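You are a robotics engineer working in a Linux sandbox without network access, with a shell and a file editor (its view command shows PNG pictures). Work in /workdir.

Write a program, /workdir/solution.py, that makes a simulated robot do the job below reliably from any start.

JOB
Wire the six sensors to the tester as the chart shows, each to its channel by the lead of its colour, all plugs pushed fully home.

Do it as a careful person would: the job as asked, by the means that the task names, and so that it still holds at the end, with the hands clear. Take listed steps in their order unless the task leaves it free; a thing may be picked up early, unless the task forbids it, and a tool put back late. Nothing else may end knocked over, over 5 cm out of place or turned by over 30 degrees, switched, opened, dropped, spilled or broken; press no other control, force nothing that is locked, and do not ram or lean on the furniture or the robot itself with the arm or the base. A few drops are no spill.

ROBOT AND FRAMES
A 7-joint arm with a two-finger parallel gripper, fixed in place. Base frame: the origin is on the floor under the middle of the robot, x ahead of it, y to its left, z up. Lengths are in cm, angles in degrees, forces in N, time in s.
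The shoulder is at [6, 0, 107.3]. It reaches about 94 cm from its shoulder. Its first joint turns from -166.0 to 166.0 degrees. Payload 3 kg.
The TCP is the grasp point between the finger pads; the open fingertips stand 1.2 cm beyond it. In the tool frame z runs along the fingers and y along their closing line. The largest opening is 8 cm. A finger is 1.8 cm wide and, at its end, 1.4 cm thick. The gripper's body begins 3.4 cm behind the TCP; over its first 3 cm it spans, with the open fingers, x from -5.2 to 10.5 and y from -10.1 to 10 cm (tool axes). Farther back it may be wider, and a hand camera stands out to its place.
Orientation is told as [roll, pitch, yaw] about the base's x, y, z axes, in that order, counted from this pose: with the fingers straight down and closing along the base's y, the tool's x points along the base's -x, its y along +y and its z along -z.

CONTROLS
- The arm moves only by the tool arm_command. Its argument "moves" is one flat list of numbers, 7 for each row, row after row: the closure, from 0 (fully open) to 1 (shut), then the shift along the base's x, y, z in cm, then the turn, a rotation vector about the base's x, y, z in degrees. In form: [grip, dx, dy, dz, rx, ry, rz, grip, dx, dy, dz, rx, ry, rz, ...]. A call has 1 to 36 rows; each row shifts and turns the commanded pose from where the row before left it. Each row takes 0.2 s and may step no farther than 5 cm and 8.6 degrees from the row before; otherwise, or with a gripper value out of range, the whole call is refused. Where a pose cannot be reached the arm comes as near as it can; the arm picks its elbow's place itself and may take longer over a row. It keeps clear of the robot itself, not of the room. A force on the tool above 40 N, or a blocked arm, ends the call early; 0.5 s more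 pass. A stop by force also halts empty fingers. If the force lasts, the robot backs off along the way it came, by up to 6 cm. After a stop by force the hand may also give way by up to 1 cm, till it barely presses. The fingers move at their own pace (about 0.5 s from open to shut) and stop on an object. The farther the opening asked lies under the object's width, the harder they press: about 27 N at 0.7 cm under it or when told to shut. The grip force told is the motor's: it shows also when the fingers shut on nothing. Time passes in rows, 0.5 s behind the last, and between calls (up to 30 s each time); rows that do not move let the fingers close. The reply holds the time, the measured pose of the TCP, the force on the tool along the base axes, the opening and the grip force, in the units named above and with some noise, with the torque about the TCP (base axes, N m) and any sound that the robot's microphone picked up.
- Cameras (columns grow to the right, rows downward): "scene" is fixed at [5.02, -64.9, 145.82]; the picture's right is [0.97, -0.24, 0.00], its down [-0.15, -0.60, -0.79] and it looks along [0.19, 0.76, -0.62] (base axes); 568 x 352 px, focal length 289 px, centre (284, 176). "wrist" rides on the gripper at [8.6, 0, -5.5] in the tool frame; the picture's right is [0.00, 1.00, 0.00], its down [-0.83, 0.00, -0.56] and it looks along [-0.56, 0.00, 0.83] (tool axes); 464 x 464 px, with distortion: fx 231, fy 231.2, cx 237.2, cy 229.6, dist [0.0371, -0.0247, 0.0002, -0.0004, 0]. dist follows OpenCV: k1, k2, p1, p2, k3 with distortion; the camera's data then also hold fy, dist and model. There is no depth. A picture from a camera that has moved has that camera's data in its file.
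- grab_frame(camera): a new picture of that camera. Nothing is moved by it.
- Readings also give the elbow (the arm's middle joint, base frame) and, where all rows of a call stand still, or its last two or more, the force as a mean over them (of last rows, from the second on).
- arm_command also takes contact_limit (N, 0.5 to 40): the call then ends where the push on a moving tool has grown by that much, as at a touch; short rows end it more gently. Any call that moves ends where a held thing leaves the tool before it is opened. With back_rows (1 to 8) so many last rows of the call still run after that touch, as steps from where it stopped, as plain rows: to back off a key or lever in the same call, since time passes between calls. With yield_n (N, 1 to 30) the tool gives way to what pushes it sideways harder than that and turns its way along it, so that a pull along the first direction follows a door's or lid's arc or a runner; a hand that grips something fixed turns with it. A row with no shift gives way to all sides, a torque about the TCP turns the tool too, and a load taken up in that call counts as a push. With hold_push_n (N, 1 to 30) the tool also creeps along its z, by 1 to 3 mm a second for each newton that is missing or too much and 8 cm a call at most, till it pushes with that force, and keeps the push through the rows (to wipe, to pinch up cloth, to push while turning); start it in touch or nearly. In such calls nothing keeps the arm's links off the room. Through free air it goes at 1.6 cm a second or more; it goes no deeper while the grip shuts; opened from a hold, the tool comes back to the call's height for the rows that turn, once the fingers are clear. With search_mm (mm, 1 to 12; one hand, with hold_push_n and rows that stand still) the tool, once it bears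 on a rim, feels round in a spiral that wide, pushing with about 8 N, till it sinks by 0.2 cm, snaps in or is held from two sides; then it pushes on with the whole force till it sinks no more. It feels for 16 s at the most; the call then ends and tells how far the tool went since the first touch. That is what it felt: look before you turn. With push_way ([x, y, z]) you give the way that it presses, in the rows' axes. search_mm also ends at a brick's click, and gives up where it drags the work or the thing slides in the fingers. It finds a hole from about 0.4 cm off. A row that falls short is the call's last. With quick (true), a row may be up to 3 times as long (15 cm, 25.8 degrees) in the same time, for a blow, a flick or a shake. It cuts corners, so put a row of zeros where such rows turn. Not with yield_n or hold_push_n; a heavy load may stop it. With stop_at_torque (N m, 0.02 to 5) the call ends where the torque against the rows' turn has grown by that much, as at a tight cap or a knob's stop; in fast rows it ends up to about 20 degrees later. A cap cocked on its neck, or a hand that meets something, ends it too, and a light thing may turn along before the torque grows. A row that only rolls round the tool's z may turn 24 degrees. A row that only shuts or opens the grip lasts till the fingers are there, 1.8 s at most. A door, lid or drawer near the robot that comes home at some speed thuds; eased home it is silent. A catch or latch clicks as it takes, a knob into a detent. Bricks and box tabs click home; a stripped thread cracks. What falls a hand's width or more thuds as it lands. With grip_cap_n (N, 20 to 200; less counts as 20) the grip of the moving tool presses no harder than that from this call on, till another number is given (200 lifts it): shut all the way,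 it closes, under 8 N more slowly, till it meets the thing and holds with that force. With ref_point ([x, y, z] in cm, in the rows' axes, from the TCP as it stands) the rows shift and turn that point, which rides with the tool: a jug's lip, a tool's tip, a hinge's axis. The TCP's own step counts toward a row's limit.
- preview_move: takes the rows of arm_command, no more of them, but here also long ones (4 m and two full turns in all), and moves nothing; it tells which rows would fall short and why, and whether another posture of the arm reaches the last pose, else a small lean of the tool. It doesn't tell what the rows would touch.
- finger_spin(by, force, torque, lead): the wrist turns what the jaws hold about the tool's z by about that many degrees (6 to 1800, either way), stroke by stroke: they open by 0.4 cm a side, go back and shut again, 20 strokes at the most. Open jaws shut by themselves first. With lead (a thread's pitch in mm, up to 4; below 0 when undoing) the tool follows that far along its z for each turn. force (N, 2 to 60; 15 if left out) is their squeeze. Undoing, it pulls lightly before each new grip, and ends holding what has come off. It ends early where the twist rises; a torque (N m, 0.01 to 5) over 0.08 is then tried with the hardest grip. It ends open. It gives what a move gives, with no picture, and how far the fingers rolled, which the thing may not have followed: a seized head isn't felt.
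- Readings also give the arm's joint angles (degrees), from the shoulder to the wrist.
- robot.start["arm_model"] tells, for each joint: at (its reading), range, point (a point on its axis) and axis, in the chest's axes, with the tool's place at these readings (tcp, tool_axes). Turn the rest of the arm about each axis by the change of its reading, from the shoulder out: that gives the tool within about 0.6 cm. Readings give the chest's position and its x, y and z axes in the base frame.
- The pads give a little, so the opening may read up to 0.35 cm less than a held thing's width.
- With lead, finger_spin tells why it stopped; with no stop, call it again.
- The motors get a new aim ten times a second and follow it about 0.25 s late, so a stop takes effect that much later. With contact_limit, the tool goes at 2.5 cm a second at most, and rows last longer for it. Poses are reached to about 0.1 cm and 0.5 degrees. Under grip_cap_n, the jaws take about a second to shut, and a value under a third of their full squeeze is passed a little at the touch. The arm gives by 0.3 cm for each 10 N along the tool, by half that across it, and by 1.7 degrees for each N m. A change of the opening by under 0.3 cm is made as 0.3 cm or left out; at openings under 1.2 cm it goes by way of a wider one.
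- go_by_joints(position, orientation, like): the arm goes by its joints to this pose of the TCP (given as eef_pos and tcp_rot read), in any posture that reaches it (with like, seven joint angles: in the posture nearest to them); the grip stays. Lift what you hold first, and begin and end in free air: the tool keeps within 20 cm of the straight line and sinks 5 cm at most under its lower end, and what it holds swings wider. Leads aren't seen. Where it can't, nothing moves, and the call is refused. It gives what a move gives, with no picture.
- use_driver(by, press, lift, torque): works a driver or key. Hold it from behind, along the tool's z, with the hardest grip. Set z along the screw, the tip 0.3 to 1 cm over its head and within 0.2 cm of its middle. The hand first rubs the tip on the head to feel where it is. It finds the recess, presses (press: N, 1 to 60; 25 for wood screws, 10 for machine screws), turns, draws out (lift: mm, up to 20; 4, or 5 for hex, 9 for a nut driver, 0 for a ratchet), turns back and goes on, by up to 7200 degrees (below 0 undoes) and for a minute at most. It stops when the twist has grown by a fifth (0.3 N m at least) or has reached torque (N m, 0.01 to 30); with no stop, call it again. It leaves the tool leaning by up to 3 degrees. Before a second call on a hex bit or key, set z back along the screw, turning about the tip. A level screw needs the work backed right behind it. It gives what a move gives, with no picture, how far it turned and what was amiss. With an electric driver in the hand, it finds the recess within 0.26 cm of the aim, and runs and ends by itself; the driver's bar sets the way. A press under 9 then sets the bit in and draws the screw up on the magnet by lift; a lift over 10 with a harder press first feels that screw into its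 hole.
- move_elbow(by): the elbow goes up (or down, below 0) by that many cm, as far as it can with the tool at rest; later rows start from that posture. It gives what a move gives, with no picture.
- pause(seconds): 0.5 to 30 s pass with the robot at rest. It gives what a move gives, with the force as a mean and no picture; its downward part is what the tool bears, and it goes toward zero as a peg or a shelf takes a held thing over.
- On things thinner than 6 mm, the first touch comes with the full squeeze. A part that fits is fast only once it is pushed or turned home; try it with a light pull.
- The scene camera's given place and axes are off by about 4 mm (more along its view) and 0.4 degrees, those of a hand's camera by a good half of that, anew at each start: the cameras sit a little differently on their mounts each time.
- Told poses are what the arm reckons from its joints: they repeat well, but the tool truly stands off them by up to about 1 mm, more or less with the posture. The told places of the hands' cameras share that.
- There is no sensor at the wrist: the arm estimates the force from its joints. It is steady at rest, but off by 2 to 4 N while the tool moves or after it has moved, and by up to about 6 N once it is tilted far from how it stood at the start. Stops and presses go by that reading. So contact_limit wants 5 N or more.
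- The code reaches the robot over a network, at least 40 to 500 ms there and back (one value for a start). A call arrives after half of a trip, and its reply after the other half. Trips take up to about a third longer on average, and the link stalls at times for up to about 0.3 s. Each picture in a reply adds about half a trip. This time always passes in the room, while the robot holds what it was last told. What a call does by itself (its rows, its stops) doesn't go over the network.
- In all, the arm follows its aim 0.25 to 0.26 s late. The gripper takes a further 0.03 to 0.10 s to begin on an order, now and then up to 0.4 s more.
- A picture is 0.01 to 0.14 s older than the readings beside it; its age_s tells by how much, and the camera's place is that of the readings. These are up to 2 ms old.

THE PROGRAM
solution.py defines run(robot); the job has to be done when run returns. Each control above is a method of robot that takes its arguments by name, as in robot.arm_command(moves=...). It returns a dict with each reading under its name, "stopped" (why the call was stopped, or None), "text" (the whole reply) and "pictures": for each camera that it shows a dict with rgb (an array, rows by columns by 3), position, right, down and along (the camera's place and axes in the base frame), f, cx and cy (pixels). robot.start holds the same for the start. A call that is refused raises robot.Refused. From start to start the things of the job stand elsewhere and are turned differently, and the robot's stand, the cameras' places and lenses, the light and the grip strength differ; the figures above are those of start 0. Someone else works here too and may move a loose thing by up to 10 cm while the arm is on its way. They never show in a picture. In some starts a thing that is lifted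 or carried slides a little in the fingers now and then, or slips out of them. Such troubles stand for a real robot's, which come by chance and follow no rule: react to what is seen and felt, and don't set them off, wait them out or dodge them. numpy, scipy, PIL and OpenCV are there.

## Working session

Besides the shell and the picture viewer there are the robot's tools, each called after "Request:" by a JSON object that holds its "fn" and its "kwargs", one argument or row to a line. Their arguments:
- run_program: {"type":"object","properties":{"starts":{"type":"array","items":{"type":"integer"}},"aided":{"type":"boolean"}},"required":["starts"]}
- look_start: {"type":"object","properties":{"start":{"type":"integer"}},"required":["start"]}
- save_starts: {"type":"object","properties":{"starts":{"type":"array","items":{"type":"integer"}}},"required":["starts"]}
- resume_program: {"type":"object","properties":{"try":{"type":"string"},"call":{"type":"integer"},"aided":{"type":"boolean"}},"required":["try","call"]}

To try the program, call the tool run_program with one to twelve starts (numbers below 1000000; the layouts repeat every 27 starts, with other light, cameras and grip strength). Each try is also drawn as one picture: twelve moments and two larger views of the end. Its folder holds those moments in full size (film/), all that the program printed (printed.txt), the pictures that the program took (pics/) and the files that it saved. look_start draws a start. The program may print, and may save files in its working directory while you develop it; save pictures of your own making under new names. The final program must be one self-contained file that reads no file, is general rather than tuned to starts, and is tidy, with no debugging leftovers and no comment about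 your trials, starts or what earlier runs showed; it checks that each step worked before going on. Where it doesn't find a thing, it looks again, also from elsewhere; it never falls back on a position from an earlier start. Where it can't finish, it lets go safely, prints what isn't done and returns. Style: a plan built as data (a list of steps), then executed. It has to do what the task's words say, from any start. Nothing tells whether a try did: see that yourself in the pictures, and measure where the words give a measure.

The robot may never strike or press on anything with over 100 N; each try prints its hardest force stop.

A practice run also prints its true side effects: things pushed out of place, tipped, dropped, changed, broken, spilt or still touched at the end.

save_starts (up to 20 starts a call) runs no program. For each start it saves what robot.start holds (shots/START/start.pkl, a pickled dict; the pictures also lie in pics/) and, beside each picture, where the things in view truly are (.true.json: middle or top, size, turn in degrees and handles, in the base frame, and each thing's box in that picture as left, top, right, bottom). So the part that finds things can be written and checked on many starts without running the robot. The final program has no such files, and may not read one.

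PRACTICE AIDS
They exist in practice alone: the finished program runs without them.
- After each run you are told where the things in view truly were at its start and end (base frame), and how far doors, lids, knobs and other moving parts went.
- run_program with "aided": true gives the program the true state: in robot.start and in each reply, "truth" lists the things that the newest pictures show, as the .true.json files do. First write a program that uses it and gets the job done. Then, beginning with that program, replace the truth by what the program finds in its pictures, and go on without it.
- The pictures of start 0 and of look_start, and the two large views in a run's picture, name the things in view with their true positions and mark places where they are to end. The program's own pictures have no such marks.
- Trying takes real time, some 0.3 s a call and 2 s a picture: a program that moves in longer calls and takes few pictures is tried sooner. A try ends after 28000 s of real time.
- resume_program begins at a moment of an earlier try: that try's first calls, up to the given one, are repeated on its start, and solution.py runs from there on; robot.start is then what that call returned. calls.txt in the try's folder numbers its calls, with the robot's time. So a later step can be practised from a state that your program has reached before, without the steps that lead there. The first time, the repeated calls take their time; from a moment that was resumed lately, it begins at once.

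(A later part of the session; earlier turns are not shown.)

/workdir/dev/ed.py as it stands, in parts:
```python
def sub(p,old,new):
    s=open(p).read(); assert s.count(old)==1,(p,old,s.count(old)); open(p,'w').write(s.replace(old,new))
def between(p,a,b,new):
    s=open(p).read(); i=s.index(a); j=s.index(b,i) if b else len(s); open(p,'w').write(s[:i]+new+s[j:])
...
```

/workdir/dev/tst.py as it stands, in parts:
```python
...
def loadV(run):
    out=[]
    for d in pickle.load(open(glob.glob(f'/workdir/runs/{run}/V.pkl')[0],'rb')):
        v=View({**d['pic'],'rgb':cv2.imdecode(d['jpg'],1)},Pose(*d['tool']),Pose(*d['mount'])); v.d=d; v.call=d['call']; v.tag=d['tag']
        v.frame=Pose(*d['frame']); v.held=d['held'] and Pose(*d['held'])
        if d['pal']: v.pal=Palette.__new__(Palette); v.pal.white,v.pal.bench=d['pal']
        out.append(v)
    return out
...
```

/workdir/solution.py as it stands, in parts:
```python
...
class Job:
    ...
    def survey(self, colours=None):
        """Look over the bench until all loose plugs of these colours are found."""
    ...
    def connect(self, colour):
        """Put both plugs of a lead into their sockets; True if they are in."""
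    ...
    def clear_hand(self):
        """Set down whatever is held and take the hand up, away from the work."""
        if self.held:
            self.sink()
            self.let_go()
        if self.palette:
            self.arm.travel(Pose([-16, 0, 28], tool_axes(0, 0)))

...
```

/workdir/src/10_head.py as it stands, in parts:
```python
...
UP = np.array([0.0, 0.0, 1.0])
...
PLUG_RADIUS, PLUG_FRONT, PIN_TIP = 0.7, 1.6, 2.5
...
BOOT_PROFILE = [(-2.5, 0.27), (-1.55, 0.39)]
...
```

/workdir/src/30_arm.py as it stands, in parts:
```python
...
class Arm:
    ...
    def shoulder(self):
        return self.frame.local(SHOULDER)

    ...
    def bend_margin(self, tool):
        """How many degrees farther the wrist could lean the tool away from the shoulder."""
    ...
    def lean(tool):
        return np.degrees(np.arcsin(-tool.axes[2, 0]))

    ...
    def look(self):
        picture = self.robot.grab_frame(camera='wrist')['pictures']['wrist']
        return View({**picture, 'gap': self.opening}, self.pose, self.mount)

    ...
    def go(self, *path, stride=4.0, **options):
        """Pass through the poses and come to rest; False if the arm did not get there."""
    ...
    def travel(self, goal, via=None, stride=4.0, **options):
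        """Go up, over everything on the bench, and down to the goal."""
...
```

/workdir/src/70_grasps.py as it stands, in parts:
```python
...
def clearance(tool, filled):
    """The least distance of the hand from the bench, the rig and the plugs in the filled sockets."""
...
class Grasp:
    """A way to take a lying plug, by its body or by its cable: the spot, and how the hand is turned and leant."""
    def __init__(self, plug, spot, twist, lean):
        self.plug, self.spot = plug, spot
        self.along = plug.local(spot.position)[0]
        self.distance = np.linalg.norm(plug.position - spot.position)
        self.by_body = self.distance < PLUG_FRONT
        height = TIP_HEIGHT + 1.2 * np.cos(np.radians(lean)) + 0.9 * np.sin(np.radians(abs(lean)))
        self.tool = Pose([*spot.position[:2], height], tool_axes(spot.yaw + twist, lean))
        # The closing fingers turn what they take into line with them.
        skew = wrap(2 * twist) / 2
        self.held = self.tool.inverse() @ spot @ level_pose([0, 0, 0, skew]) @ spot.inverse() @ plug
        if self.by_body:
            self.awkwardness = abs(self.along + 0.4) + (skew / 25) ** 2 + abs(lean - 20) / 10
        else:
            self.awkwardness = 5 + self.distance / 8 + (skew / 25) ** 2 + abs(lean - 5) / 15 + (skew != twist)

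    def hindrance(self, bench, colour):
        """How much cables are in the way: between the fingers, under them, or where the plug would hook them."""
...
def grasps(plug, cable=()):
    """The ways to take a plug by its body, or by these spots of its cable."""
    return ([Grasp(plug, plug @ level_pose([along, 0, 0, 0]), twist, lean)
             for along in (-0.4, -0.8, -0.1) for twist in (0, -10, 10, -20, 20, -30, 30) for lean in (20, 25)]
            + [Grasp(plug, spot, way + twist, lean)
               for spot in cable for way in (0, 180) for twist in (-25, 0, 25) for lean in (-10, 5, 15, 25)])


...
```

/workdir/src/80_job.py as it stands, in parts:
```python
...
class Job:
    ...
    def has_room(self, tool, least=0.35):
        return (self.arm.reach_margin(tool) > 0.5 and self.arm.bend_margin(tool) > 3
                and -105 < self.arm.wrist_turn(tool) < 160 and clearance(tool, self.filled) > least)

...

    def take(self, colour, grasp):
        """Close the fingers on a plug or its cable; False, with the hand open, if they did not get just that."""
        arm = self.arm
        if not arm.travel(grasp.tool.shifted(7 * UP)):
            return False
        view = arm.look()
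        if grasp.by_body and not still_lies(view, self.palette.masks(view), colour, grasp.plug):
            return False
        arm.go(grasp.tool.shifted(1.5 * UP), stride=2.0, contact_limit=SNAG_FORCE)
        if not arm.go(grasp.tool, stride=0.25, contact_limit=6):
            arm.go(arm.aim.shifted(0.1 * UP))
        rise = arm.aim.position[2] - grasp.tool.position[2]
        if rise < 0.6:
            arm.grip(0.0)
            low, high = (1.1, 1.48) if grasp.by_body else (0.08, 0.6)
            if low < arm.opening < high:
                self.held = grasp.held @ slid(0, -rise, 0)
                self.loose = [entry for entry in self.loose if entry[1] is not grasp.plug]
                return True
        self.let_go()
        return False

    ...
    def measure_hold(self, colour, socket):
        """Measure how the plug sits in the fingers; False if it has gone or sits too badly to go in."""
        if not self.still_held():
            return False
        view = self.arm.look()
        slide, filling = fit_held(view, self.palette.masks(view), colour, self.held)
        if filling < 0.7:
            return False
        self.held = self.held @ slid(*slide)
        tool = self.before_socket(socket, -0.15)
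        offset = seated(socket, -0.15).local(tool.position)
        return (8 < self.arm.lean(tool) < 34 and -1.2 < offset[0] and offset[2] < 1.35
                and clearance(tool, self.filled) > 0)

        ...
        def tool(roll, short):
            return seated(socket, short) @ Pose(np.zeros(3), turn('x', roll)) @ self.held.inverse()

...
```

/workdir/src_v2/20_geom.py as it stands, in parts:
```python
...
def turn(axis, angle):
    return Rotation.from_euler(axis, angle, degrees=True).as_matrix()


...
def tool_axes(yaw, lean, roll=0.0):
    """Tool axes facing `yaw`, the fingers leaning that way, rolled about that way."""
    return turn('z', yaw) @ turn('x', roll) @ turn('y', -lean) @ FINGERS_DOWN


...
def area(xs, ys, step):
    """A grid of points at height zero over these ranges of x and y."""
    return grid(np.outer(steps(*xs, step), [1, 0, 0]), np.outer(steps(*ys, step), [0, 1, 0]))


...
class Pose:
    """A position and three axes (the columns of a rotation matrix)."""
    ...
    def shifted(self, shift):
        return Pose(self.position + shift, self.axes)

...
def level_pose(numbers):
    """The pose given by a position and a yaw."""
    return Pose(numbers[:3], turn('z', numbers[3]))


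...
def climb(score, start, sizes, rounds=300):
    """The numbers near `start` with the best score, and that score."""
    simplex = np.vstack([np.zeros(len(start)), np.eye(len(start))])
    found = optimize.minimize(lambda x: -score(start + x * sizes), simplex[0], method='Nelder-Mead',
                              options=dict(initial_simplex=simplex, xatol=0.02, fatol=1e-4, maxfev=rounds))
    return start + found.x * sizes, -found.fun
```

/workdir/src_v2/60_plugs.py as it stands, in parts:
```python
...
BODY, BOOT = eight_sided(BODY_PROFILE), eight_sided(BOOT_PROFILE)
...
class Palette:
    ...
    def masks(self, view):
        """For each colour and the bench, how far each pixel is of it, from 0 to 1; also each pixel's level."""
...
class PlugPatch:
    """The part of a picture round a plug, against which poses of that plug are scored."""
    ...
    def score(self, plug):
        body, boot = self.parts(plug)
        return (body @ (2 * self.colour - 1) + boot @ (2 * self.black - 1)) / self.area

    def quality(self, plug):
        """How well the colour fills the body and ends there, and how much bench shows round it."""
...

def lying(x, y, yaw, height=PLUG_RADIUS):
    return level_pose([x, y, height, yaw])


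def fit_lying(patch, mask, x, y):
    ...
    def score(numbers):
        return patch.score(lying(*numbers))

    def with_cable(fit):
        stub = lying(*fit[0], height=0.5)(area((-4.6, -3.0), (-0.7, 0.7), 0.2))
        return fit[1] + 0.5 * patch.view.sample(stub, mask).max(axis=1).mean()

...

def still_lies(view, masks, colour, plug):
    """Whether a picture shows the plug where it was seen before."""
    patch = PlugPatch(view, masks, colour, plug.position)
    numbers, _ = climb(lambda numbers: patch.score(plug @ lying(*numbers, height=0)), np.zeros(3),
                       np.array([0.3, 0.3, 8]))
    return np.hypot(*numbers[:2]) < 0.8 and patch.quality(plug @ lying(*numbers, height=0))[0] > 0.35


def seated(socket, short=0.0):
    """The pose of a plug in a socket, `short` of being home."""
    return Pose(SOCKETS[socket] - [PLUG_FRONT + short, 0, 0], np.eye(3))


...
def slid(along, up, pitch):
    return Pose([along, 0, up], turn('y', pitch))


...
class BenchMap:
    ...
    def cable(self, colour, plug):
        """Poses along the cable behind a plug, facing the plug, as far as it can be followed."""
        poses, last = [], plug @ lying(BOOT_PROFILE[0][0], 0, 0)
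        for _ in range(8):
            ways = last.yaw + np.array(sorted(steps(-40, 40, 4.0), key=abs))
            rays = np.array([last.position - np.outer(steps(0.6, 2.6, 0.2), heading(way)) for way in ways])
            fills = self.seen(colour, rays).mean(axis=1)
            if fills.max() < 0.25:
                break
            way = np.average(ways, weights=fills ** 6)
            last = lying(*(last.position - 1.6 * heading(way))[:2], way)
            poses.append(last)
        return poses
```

```bash
cd /workdir; cp -r src src_v3; cat dev/ed.py; cat > /tmp/e1.py <<'E'
exec(open('dev/ed.py').read())
sub(P,'''def lying(x, y, yaw, height=PLUG_RADIUS):
    return level_pose([x, y, height, yaw])
''','''def lying(x, y, yaw, pitch=0.0):
    """The pose of a plug that rests on the bench, tipped onto its nose by `pitch`."""
    axes = turn('z', yaw) @ turn('y', pitch)
    return Pose([x, y, -(BODY @ axes[2]).min()], axes)
''')
sub(P,"stub = lying(*fit[0], height=0.5)(area((-4.6, -3.0), (-0.7, 0.7), 0.2))","stub = lying(*fit[0])(area((-4.6, -3.0), (-0.7, 0.7), 0.2) - 0.2 * UP)")
between(P,'def still_lies(','def seated(','''def refit_lying(view, masks, colour, plug):
    """A plug as a slanting picture shows it: as before, tipped if its cable holds its tail up, None if it has moved."""
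    patch = PlugPatch(view, masks, colour, plug.position)
    fits = [climb(lambda numbers: patch.score(lying(*numbers)), np.array([*plug.position[:2], plug.yaw, pitch]),
                  np.array([0.3, 0.3, 8, 6])) for pitch in (0, 15, 30)]
    numbers, _ = max(fits, key=lambda fit: fit[1])
    found = lying(*numbers)
    filling, _ = patch.quality(found)
    if np.linalg.norm((found.position - plug.position)[:2]) > 0.9 or filling < 0.35:
        return None
    return found if numbers[3] > 11 and filling > 0.7 else plug


''')
sub(P,"poses, last = [], plug @ lying(BOOT_PROFILE[0][0], 0, 0)","poses, last = [], plug @ slid(BOOT_PROFILE[0][0], 0, 0)")
sub(G,"self.tool = Pose([*spot.position[:2], height], tool_axes(spot.yaw + twist, lean))","self.tool = spot @ Pose((height - PLUG_RADIUS) * UP, tool_axes(twist, lean))")
sub(G,"for lean in (20, 25)]","for lean in (20, 25, 30)]")
sub(G,"Grasp(plug, plug @ level_pose([along, 0, 0, 0]), twist, lean)","Grasp(plug, plug @ slid(along, 0, 0), twist, lean)")
E
python3 /tmp/e1.py; grep -n "lying(" src/*.py | grep -v "^src/60"; sed -n '/def refit_lying/,/def seated/p' src/60_plugs.py
```

```text
def sub(p,old,new):
    s=open(p).read(); assert s.count(old)==1,(p,old,s.count(old)); open(p,'w').write(s.replace(old,new))
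def between(p,a,b,new):
    s=open(p).read(); i=s.index(a); j=s.index(b,i) if b else len(s); open(p,'w').write(s[:i]+new+s[j:])
H='src/10_head.py'; A='src/30_arm.py'; J='src/80_job.py'; P='src/60_plugs.py'; G='src/70_grasps.py'
src/80_job.py:200:        best, least = lying(-15, near.position[1], near.yaw), np.inf
src/80_job.py:207:                plug = lying(x, y, yaw)
src/80_job.py:240:        self.loose.append((colour, lying(*plug.position[:2], plug.yaw)))
src/80_job.py:281:            again = grasps(lying(x, place[1], side * 90))[0].tool
src/80_job.py:306:        self.loose.append((colour, lying(*place[:2], bearing(place - end.position))))
src/80_job.py:432:            self.lay_down(colour, lying(-14, SOCKET_Y[socket], 0))
def refit_lying(view, masks, colour, plug):
    """A plug as a slanting picture shows it: as before, tipped if its cable holds its tail up, None if it has moved."""
    patch = PlugPatch(view, masks, colour, plug.position)
    fits = [climb(lambda numbers: patch.score(lying(*numbers)), np.array([*plug.position[:2], plug.yaw, pitch]),
                  np.array([0.3, 0.3, 8, 6])) for pitch in (0, 15, 30)]
    numbers, _ = max(fits, key=lambda fit: fit[1])
    found = lying(*numbers)
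    filling, _ = patch.quality(found)
    if np.linalg.norm((found.position - plug.position)[:2]) > 0.9 or filling < 0.35:
        return None
    return found if numbers[3] > 11 and filling > 0.7 else plug


def seated(socket, short=0.0):
```

```bash
cd /workdir; cat > /tmp/e2.py <<'E'
exec(open('dev/ed.py').read())
between(J,'    def take(self','        arm.go(grasp.tool.shifted(1.5','''    def confirm(self, colour, grasp):
        """Look at a plug from above its grasp: that grasp, one that suits a tipped plug, or None if it has moved."""
        view = self.arm.look()
        plug = refit_lying(view, self.palette.masks(view), colour, grasp.plug)
        if plug is None or plug is grasp.plug:
            return plug and grasp
        return min((other for other in grasps(plug) if self.has_room(other.tool)), default=grasp,
                   key=lambda other: other.awkwardness + other.hindrance(self.bench, colour))

    def take(self, colour, grasp):
        """Close the fingers on a plug or its cable; False, with the hand open, if they did not get just that."""
        arm, plug = self.arm, grasp.plug
        if not arm.travel(grasp.tool.shifted(7 * UP)):
            return False
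        grasp = self.confirm(colour, grasp) if grasp.by_body else grasp
        if not grasp:
            return False
''')
sub(J,"if entry[1] is not grasp.plug]","if entry[1] is not plug]")
sub('dev/t_log.py','still_lies','refit_lying')
E
python3 /tmp/e2.py; cd dev; cat > bm.py <<'E'
from tst import *
class A(Arm):
    def __init__(s,f): s.frame=f
seen=[]
for run in [os.path.basename(p) for p in sorted(glob.glob('/workdir/runs/01[345]*'))]:
    d=pickle.load(open(f'/workdir/runs/{run}/V.pkl','rb'))[-1]; a=A(Pose(*d['frame']))
    print(run[9:],a.shoulder.round(0),[np.round([a.bend_margin(Pose([-2.3,y,5],tool_axes(0,l))) for y in (33,11,0,-11,-33)]).min() for l in (20,30,34,38,42)], [round(clearance(Pose([-2.3,6.6,4.8],tool_axes(0,l)),[3,5]),2) for l in (20,34,38,42)])
E
python3 bm.py | head -14; sed -n 1,200p /workdir/runs/016_start9058/j.txt | grep -E 'push' | head
```

```text
27 [-68. -18.  33.] [np.float64(40.0), np.float64(24.0), np.float64(18.0), np.float64(12.0), np.float64(6.0)] [np.float64(0.56), np.float64(0.8), np.float64(0.8), np.float64(0.8)]
29 [-64. -18.  33.] [np.float64(34.0), np.float64(19.0), np.float64(13.0), np.float64(7.0), np.float64(1.0)] [np.float64(0.56), np.float64(0.8), np.float64(0.8), np.float64(0.8)]
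31 [-65.  -7.  33.] [np.float64(36.0), np.float64(20.0), np.float64(14.0), np.float64(8.0), np.float64(2.0)] [np.float64(0.56), np.float64(0.8), np.float64(0.8), np.float64(0.8)]
32 [-60. -17.  33.] [np.float64(31.0), np.float64(15.0), np.float64(9.0), np.float64(2.0), np.float64(-4.0)] [np.float64(0.56), np.float64(0.8), np.float64(0.8), np.float64(0.8)]
34 [-65. -12.  33.] [np.float64(35.0), np.float64(20.0), np.float64(14.0), np.float64(7.0), np.float64(1.0)] [np.float64(0.56), np.float64(0.8), np.float64(0.8), np.float64(0.8)]
35 [-65.  -7.  33.] [np.float64(36.0), np.float64(20.0), np.float64(14.0), np.float64(8.0), np.float64(2.0)] [np.float64(0.56), np.float64(0.8), np.float64(0.8), np.float64(0.8)]
28 [-68. -13.  33.] [np.float64(39.0), np.float64(24.0), np.float64(18.0), np.float64(11.0), np.float64(6.0)] [np.float64(0.56), np.float64(0.8), np.float64(0.8), np.float64(0.8)]
38 [-70.  -7.  33.] [np.float64(42.0), np.float64(26.0), np.float64(20.0), np.float64(14.0), np.float64(8.0)] [np.float64(0.56), np.float64(0.8), np.float64(0.8), np.float64(0.8)]
39 [-65.  -2.  33.] [np.float64(36.0), np.float64(20.0), np.float64(14.0), np.float64(8.0), np.float64(2.0)] [np.float64(0.56), np.float64(0.8), np.float64(0.8), np.float64(0.8)]
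41 [-65.  -7.  33.] [np.float64(36.0), np.float64(20.0), np.float64(14.0), np.float64(8.0), np.float64(2.0)] [np.float64(0.56), np.float64(0.8), np.float64(0.8), np.float64(0.8)]
42 [-70.  -7.  33.] [np.float64(42.0), np.float64(26.0), np.float64(20.0), np.float64(14.0), np.float64(8.0)] [np.float64(0.56), np.float64(0.8), np.float64(0.8), np.float64(0.8)]
44 [-60. -12.  33.] [np.float64(30.0), np.float64(14.0), np.float64(8.0), np.float64(1.0), np.float64(-5.0)] [np.float64(0.56), np.float64(0.8), np.float64(0.8), np.float64(0.8)]
45 [-60. -12.  33.] [np.float64(30.0), np.float64(14.0), np.float64(8.0), np.float64(2.0), np.float64(-5.0)] [np.float64(0.56), np.float64(0.8), np.float64(0.8), np.float64(0.8)]
46 [-65. -17.  33.] [np.float64(36.0), np.float64(20.0), np.float64(14.0), np.float64(8.0), np.float64(2.0)] [np.float64(0.56), np.float64(0.8), np.float64(0.8), np.float64(0.8)]
45 push arm_c T(-1.95,-11.00,5.06 y0 l20 r0) [38, 49, 4, 96, -5, 15, 0] d[-1.38, 0.0, -0.01] 0.2 F6
46 push arm_c T(-1.95,-11.00,5.06 y0 l20 r0) [38, 49, 4, 96, -5, 15, 0] d[0.0, 0.0, 0.0] 0.0 F6
61 push arm_c T(-1.89,-26.47,5.08 y0 l20 r-0) [24, 52, 7, 89, 1, 20, -19] d[-1.28, 0.03, -0.02] 0.2 F6
62 push arm_c T(-1.90,-26.46,5.07 y0 l20 r-0) [24, 52, 7, 89, 1, 20, -19] d[-0.01, 0.01, -0.01] 0.2 F5
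85 push arm_c T(-1.98,11.04,5.04 y-0 l20 r-0) [63, 52, -5, 90, -6, 19, 22] d[-1.35, 0.04, -0.0] 0.8 F3
86 push arm_c T(-1.99,11.02,5.02 y0 l21 r-0) [63, 52, -5, 90, -7, 18, 22] d[-0.01, -0.02, -0.02] 0.6 F2
101 push arm_c T(-2.04,33.11,5.05 y-0 l21 r-0) [78, 70, -4, 55, -12, 39, 40] d[-1.35, 0.01, -0.05] 0.4 F3
102 push arm_c T(-2.03,33.11,5.05 y-0 l21 r-0) [78, 70, -4, 54, -12, 39, 40] d[0.01, 0.01, 0.0] 0.1 F6
125 push arm_c T(-2.01,-6.58,5.02 y-0 l21 r-0) [54, 49, -8, 97, 17, 15, -11] d[-1.38, 0.02, -0.02] 0.3 F4
126 push arm_c T(-2.01,-6.58,5.02 y-0 l21 r-0) [54, 49, -8, 97, 17, 15, -11] d[0.0, 0.0, 0.0] 0.0 F5
```

```bash
cd /workdir; cat dev/rs; ls dev; python3 - <<'E'
exec(open('dev/ed.py').read())
sub(J,'''        return (8 < self.arm.lean(tool) < 34 and -1.2 < offset[0] and offset[2] < 1.35
                and clearance(tool, self.filled) > 0)''','''        return (8 < self.arm.lean(tool) < 39 and self.arm.bend_margin(tool) > 6 and clearance(tool, self.filled) > 0
                and -1.2 < offset[0] and offset[2] < 1.35)''')
E
awk 'length>120' src/*.py; head -c 1500 runs/016_start9058/calls.txt; sed -n '205,212p' runs/016_start9058/calls.txt | cut -c1-150
```

```text
#!/usr/bin/env python3
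# rs RUN CALL bodyfile : builds solution.py that resumes at a grab_frame call
import sys,os; sys.path.insert(0,'/workdir/dev')
from tst import *
V=loadV(sys.argv[1]); v=[v for v in V if v.call==int(sys.argv[2])][0]; d=v.d
L=lambda p:f'Pose({np.array(p[0]).tolist()},{np.array(p[1]).tolist()})'
code=f'''

def _restore(robot):
    job=Job(robot); a=job.arm; a.work_in({L(d['frame'])}); a.mount={L(d['mount'])}; a.gap={'0.0' if d['held'] else 'WORK_GAP'}
    job.palette=Palette.__new__(Palette); job.palette.white=np.array({d['pal'][0].tolist()}); job.palette.bench=np.array({d['pal'][1].tolist()})
    job.wiring=dict(yellow=[0,3],blue=[1,5],red=[2,6],purple=[4,9],white=[8,10],orange=[7,11]); job.filled={d['filled']}
    job.held={L(d['held']) if d['held'] else None}
    _S['call']={d['call']}
    return job
def _run(robot):
    job=_restore(robot); arm=job.arm
'''+''.join('    '+l for l in open(sys.argv[3]))
open('/tmp/t_res.py','w').write(code); os.system('/workdir/dev/mk /tmp/t_res.py')
b.py
ba.py
ba1.pkl
ba2.pkl
bm.py
cal0.npz
cal1.py
cal2.py
cal3.py
cols.pkl
ed.py
geo.py
h2.py
held.py
js
lg
lib0.py
mk
pp
rs
sm
sv
t_log.py
t_survey.py
tilt.pkl
tilt.py
tilt2.py
tilt3.py
tst.py
x.py
1 2.9 s arm_command
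2 3.2 s grab_frame
3 7.1 s arm_command
4 7.4 s grab_frame
5 10.3 s arm_command
6 10.7 s grab_frame
7 13.5 s arm_command
8 13.9 s grab_frame
9 16.9 s arm_command
10 17.3 s grab_frame
11 20.2 s arm_command
12 20.6 s grab_frame
13 23.5 s arm_command
14 23.8 s grab_frame
15 28.2 s arm_command
16 28.6 s grab_frame
17 31.6 s arm_command
18 31.9 s grab_frame
19 34.5 s arm_command
20 38.0 s arm_command
21 38.4 s grab_frame
22 42.0 s arm_command
23 42.3 s grab_frame
24 46.1 s arm_command
25 46.5 s grab_frame
26 48.7 s arm_command
27 50.8 s go_by_joints
28 54.2 s arm_command
29 54.5 s grab_frame
30 57.9 s arm_command
31 58.4 s grab_frame
32 62.1 s arm_command
33 64.7 s arm_command
34 66.4 s arm_command
35 75.4 s arm_command
36 89.2 s arm_command
37 92.1 s arm_command
38 92.5 s grab_frame
39 96.4 s arm_command
40 98.9 s arm_command
41 103.2 s arm_command
42 108.5 s arm_command
43 108.9 s grab_frame
44 116.7 s arm_command
45 121.9 s arm_command
46 123.4 s arm_command
47 125.5 s arm_command
48 127.3 s arm_command
49 129.8 s arm_command
50 130.1 s grab_frame
51 133.9 s arm_command
52 134.3 s grab_frame
53 139.0 s arm_command
54 139.3 s grab_frame
55 143.1 s arm_command
56 145.6 s arm_command
57 147.3 s arm_command
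58 157.3 s arm_command
59 157.7 s grab_frame
60 165.7 s arm_command
61 171.2 s arm_command
62 172.8 s arm_command
63 174.5 s arm_command
64 176.3 s arm_command
65 178.6 s arm_command
66 179.0 s grab_frame
67 183.4 s arm_command
68 183.8 s grab_frame
69 186.9 s205 634.4 s arm_command
206 636.9 s arm_command
207 638.5 s arm_command
208 640.3 s arm_command
209 643.0 s arm_command
210 643.4 s grab_frame
211 646.9 s arm_command
212 647.3 s grab_frame
```

```bash
cd /workdir; cat > /tmp/b.py <<'E'
job.survey()
job.connect('blue')
job.clear_hand()
E
dev/rs 016_start9058 276 /tmp/b.py; tail -5 solution.py
```

```text
def _run(robot):
    job=_restore(robot); arm=job.arm
    job.survey()
    job.connect('blue')
    job.clear_hand()
```

Request:
{"fn": "resume_program", "kwargs": {
  "try": "016_start9058",
  "call": 276,
  "aided": true
}}

```text
start 9058: the program ran to its end; ended at 1029 s after 53 calls; force stops 0; side effects: none; picture: runs/017_start9058/film.png
truly, at the start (base frame, cm): yellow lead middle [25.1, 60.1, 74.3]; yellow plug middle [33.9, 69.0, 74.7], turned -61.0 degrees; yellow plug middle [37.3, 62.8, 74.7], turned -61.0 degrees; blue lead middle [18.3, 57.6, 74.4]; blue plug middle [24.8, 68.4, 74.7], turned -46.0 degrees; blue plug middle [29.3, 63.1, 74.7], turned -49.0 degrees; red lead middle [45.4, 42.9, 74.3]; red plug middle [54.3, 51.7, 74.7], turned -62.0 degrees; red plug middle [57.6, 45.5, 74.7], turned -62.0 degrees; purple lead middle [34.3, 46.2, 74.3]; purple plug middle [40.9, 56.8, 74.7], turned -48.0 degrees; purple plug middle [45.6, 51.6, 74.7], turned -48.0 degrees; white lead middle [61.7, 26.0, 74.3]; white plug middle [72.6, 31.8, 74.7], turned -77.0 degrees; white plug middle [74.1, 25.0, 74.7],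 turned -77.0 degrees; orange lead middle [52.0, 25.2, 74.4]
truly, at the end (base frame, cm): yellow lead middle [30.3, 65.8, 76.4]; yellow plug middle [29.6, 80.7, 78.2], turned -45.0 degrees; yellow plug middle [45.2, 65.1, 78.2], turned -46.0 degrees; blue lead middle [36.2, 60.4, 76.6]; blue plug middle [51.4, 58.8, 78.2], turned -45.0 degrees; blue plug middle [34.2, 76.0, 78.2], turned 135.0 degrees; red lead middle [46.2, 41.9, 74.3]; red plug middle [54.3, 51.7, 74.7], turned -61.0 degrees; red plug middle [57.8, 45.4, 74.7], turned -47.0 degrees; purple lead middle [51.2, 45.7, 75.9]; purple plug middle [48.3, 61.9, 78.2], turned -45.0 degrees; purple plug middle [67.1, 43.2, 78.2], turned -46.0 degrees; white lead middle [59.0, 35.9, 76.0]; white plug middle [71.7, 38.5, 78.2], turned 135.0 degrees; white plug middle [60.8, 49.5, 78.2], turned -45.0 degrees; orange lead middle [60.6, 36.6, 76.2]
```

```bash
cd /workdir; dev/lg 017_start9058 270 400; dev/sv 017_start9058 286-330
```

```text
276 survey()
281 survey -> True
281 connect(blue)
283  take(blue,G(P(-19.75,7.01 y-43) -0.4 c0.0 y-43 l20))
285   refit_lying(blue,P(-19.75,7.01 y-43)) -> P(-20.09,7.18,1.44 y-41 p32)
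288   * take T(-20.02,7.07,2.39 y-40 l-12) F[-0.8,-0.0,-0.2] gap 1.30 g38
290   * hoist T(-2.96,7.08,19.00 y15 l38) F[-0.5,-0.5,-0.6] gap 1.30 g38    OOR
290   J[43,34,11,108,-27,1,17]
293  choose_landing(blue) -> [5,[-23.0,31.1,0.0]]
295  * connect T(-18.40,34.53,49.00 y36 l20) F[-0.2,-2.2,-1.8] gap 1.30 g38    OOR
295  J[49,18,40,82,-15,64,8]
298  insert(blue,5)
299    fit_held [[0.22,-0.1,-1.1],0.84]
299   measure_hold(blue,5) -> True
301    * push T(-2.29,2.24,5.02 y-0 l19) F[0.6,0.8,-2.6] gap 1.30 g38  touch
303    * push T(-2.07,2.23,5.04 y0 l19) F[-6.9,-0.1,0.2] gap 1.30 g38 snap touch
304   push(5) -> True
308   fit_seated(blue,5) -> -0.06
312  go_by_joints
314  take(blue,G(P(-20.08,26.95 y87) -0.4 c0.0 y87 l20))
316   refit_lying(blue,P(-20.08,26.95 y87)) -> P(-20.08,26.95 y87)
319   * take T(-20.10,26.51,1.59 y87 l20) F[-0.2,2.3,1.6] gap 1.30 g38
320  insert(blue,1)
321    fit_held [[0.2,-0.12,0.38],0.86]
321   measure_hold(blue,1) -> True
323    * push T(-2.07,26.49,5.11 y-0 l20) F[-2.2,-2.9,-0.8] gap 1.30 g38 snap touch
324   push(1) -> True
328   fit_seated(blue,1) -> 0.00
328 connect -> True
329 end
[293, 299, 308, 310, 314, 316, 321, 328]
```

View /workdir/v/a.png

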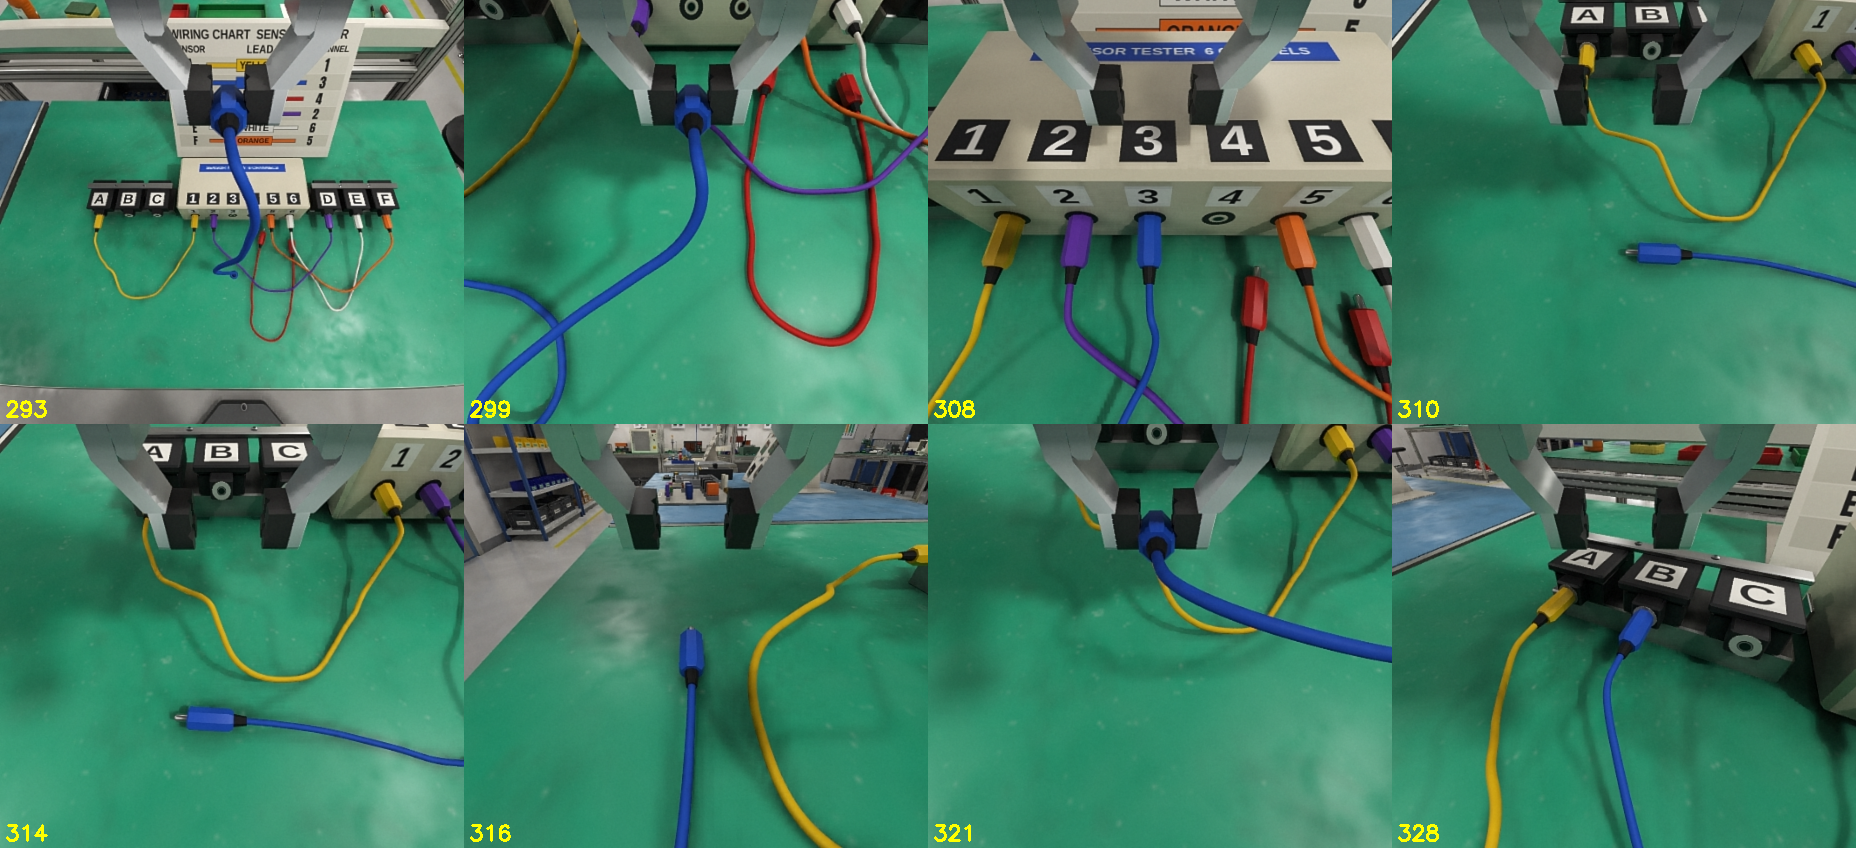

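```bash
cd /workdir/dev; cat > tilt4.py <<'E'
from tst import *
R=pickle.load(open('tilt.pkl','rb')); cache={}; n=0; t0=time.process_time()
for run,call,c,t,P,uc in R:
    if run not in cache: cache={run:{v.call:v for v in loadV(run)}}
    v=cache[run][call]; P=Pose(*P); tp=abs(t[3]-90)
    f=refit_lying(v,v.pal.masks(v),c,P)
    p=None if f is None else round(-np.degrees(np.arcsin(f.axes[2,0])))
    if p is None or abs(p-tp)>4: print(run,call,c,tp,p)
print(len(R),time.process_time()-t0)
E
python3 tilt4.py; cd ..; dev/mk
```

```text
014_start42 93 yellow 8 0
014_start42 108 yellow 6 0
014_start45 59 yellow 6 0
014_start48 96 white 9 0
014_start48 115 white 6 0
015_start10432 249 blue 7 0
015_start2017 111 yellow 9 0
015_start5121 141 yellow 6 0
016_start7777 58 white 6 11
350 86.01045214199999
```

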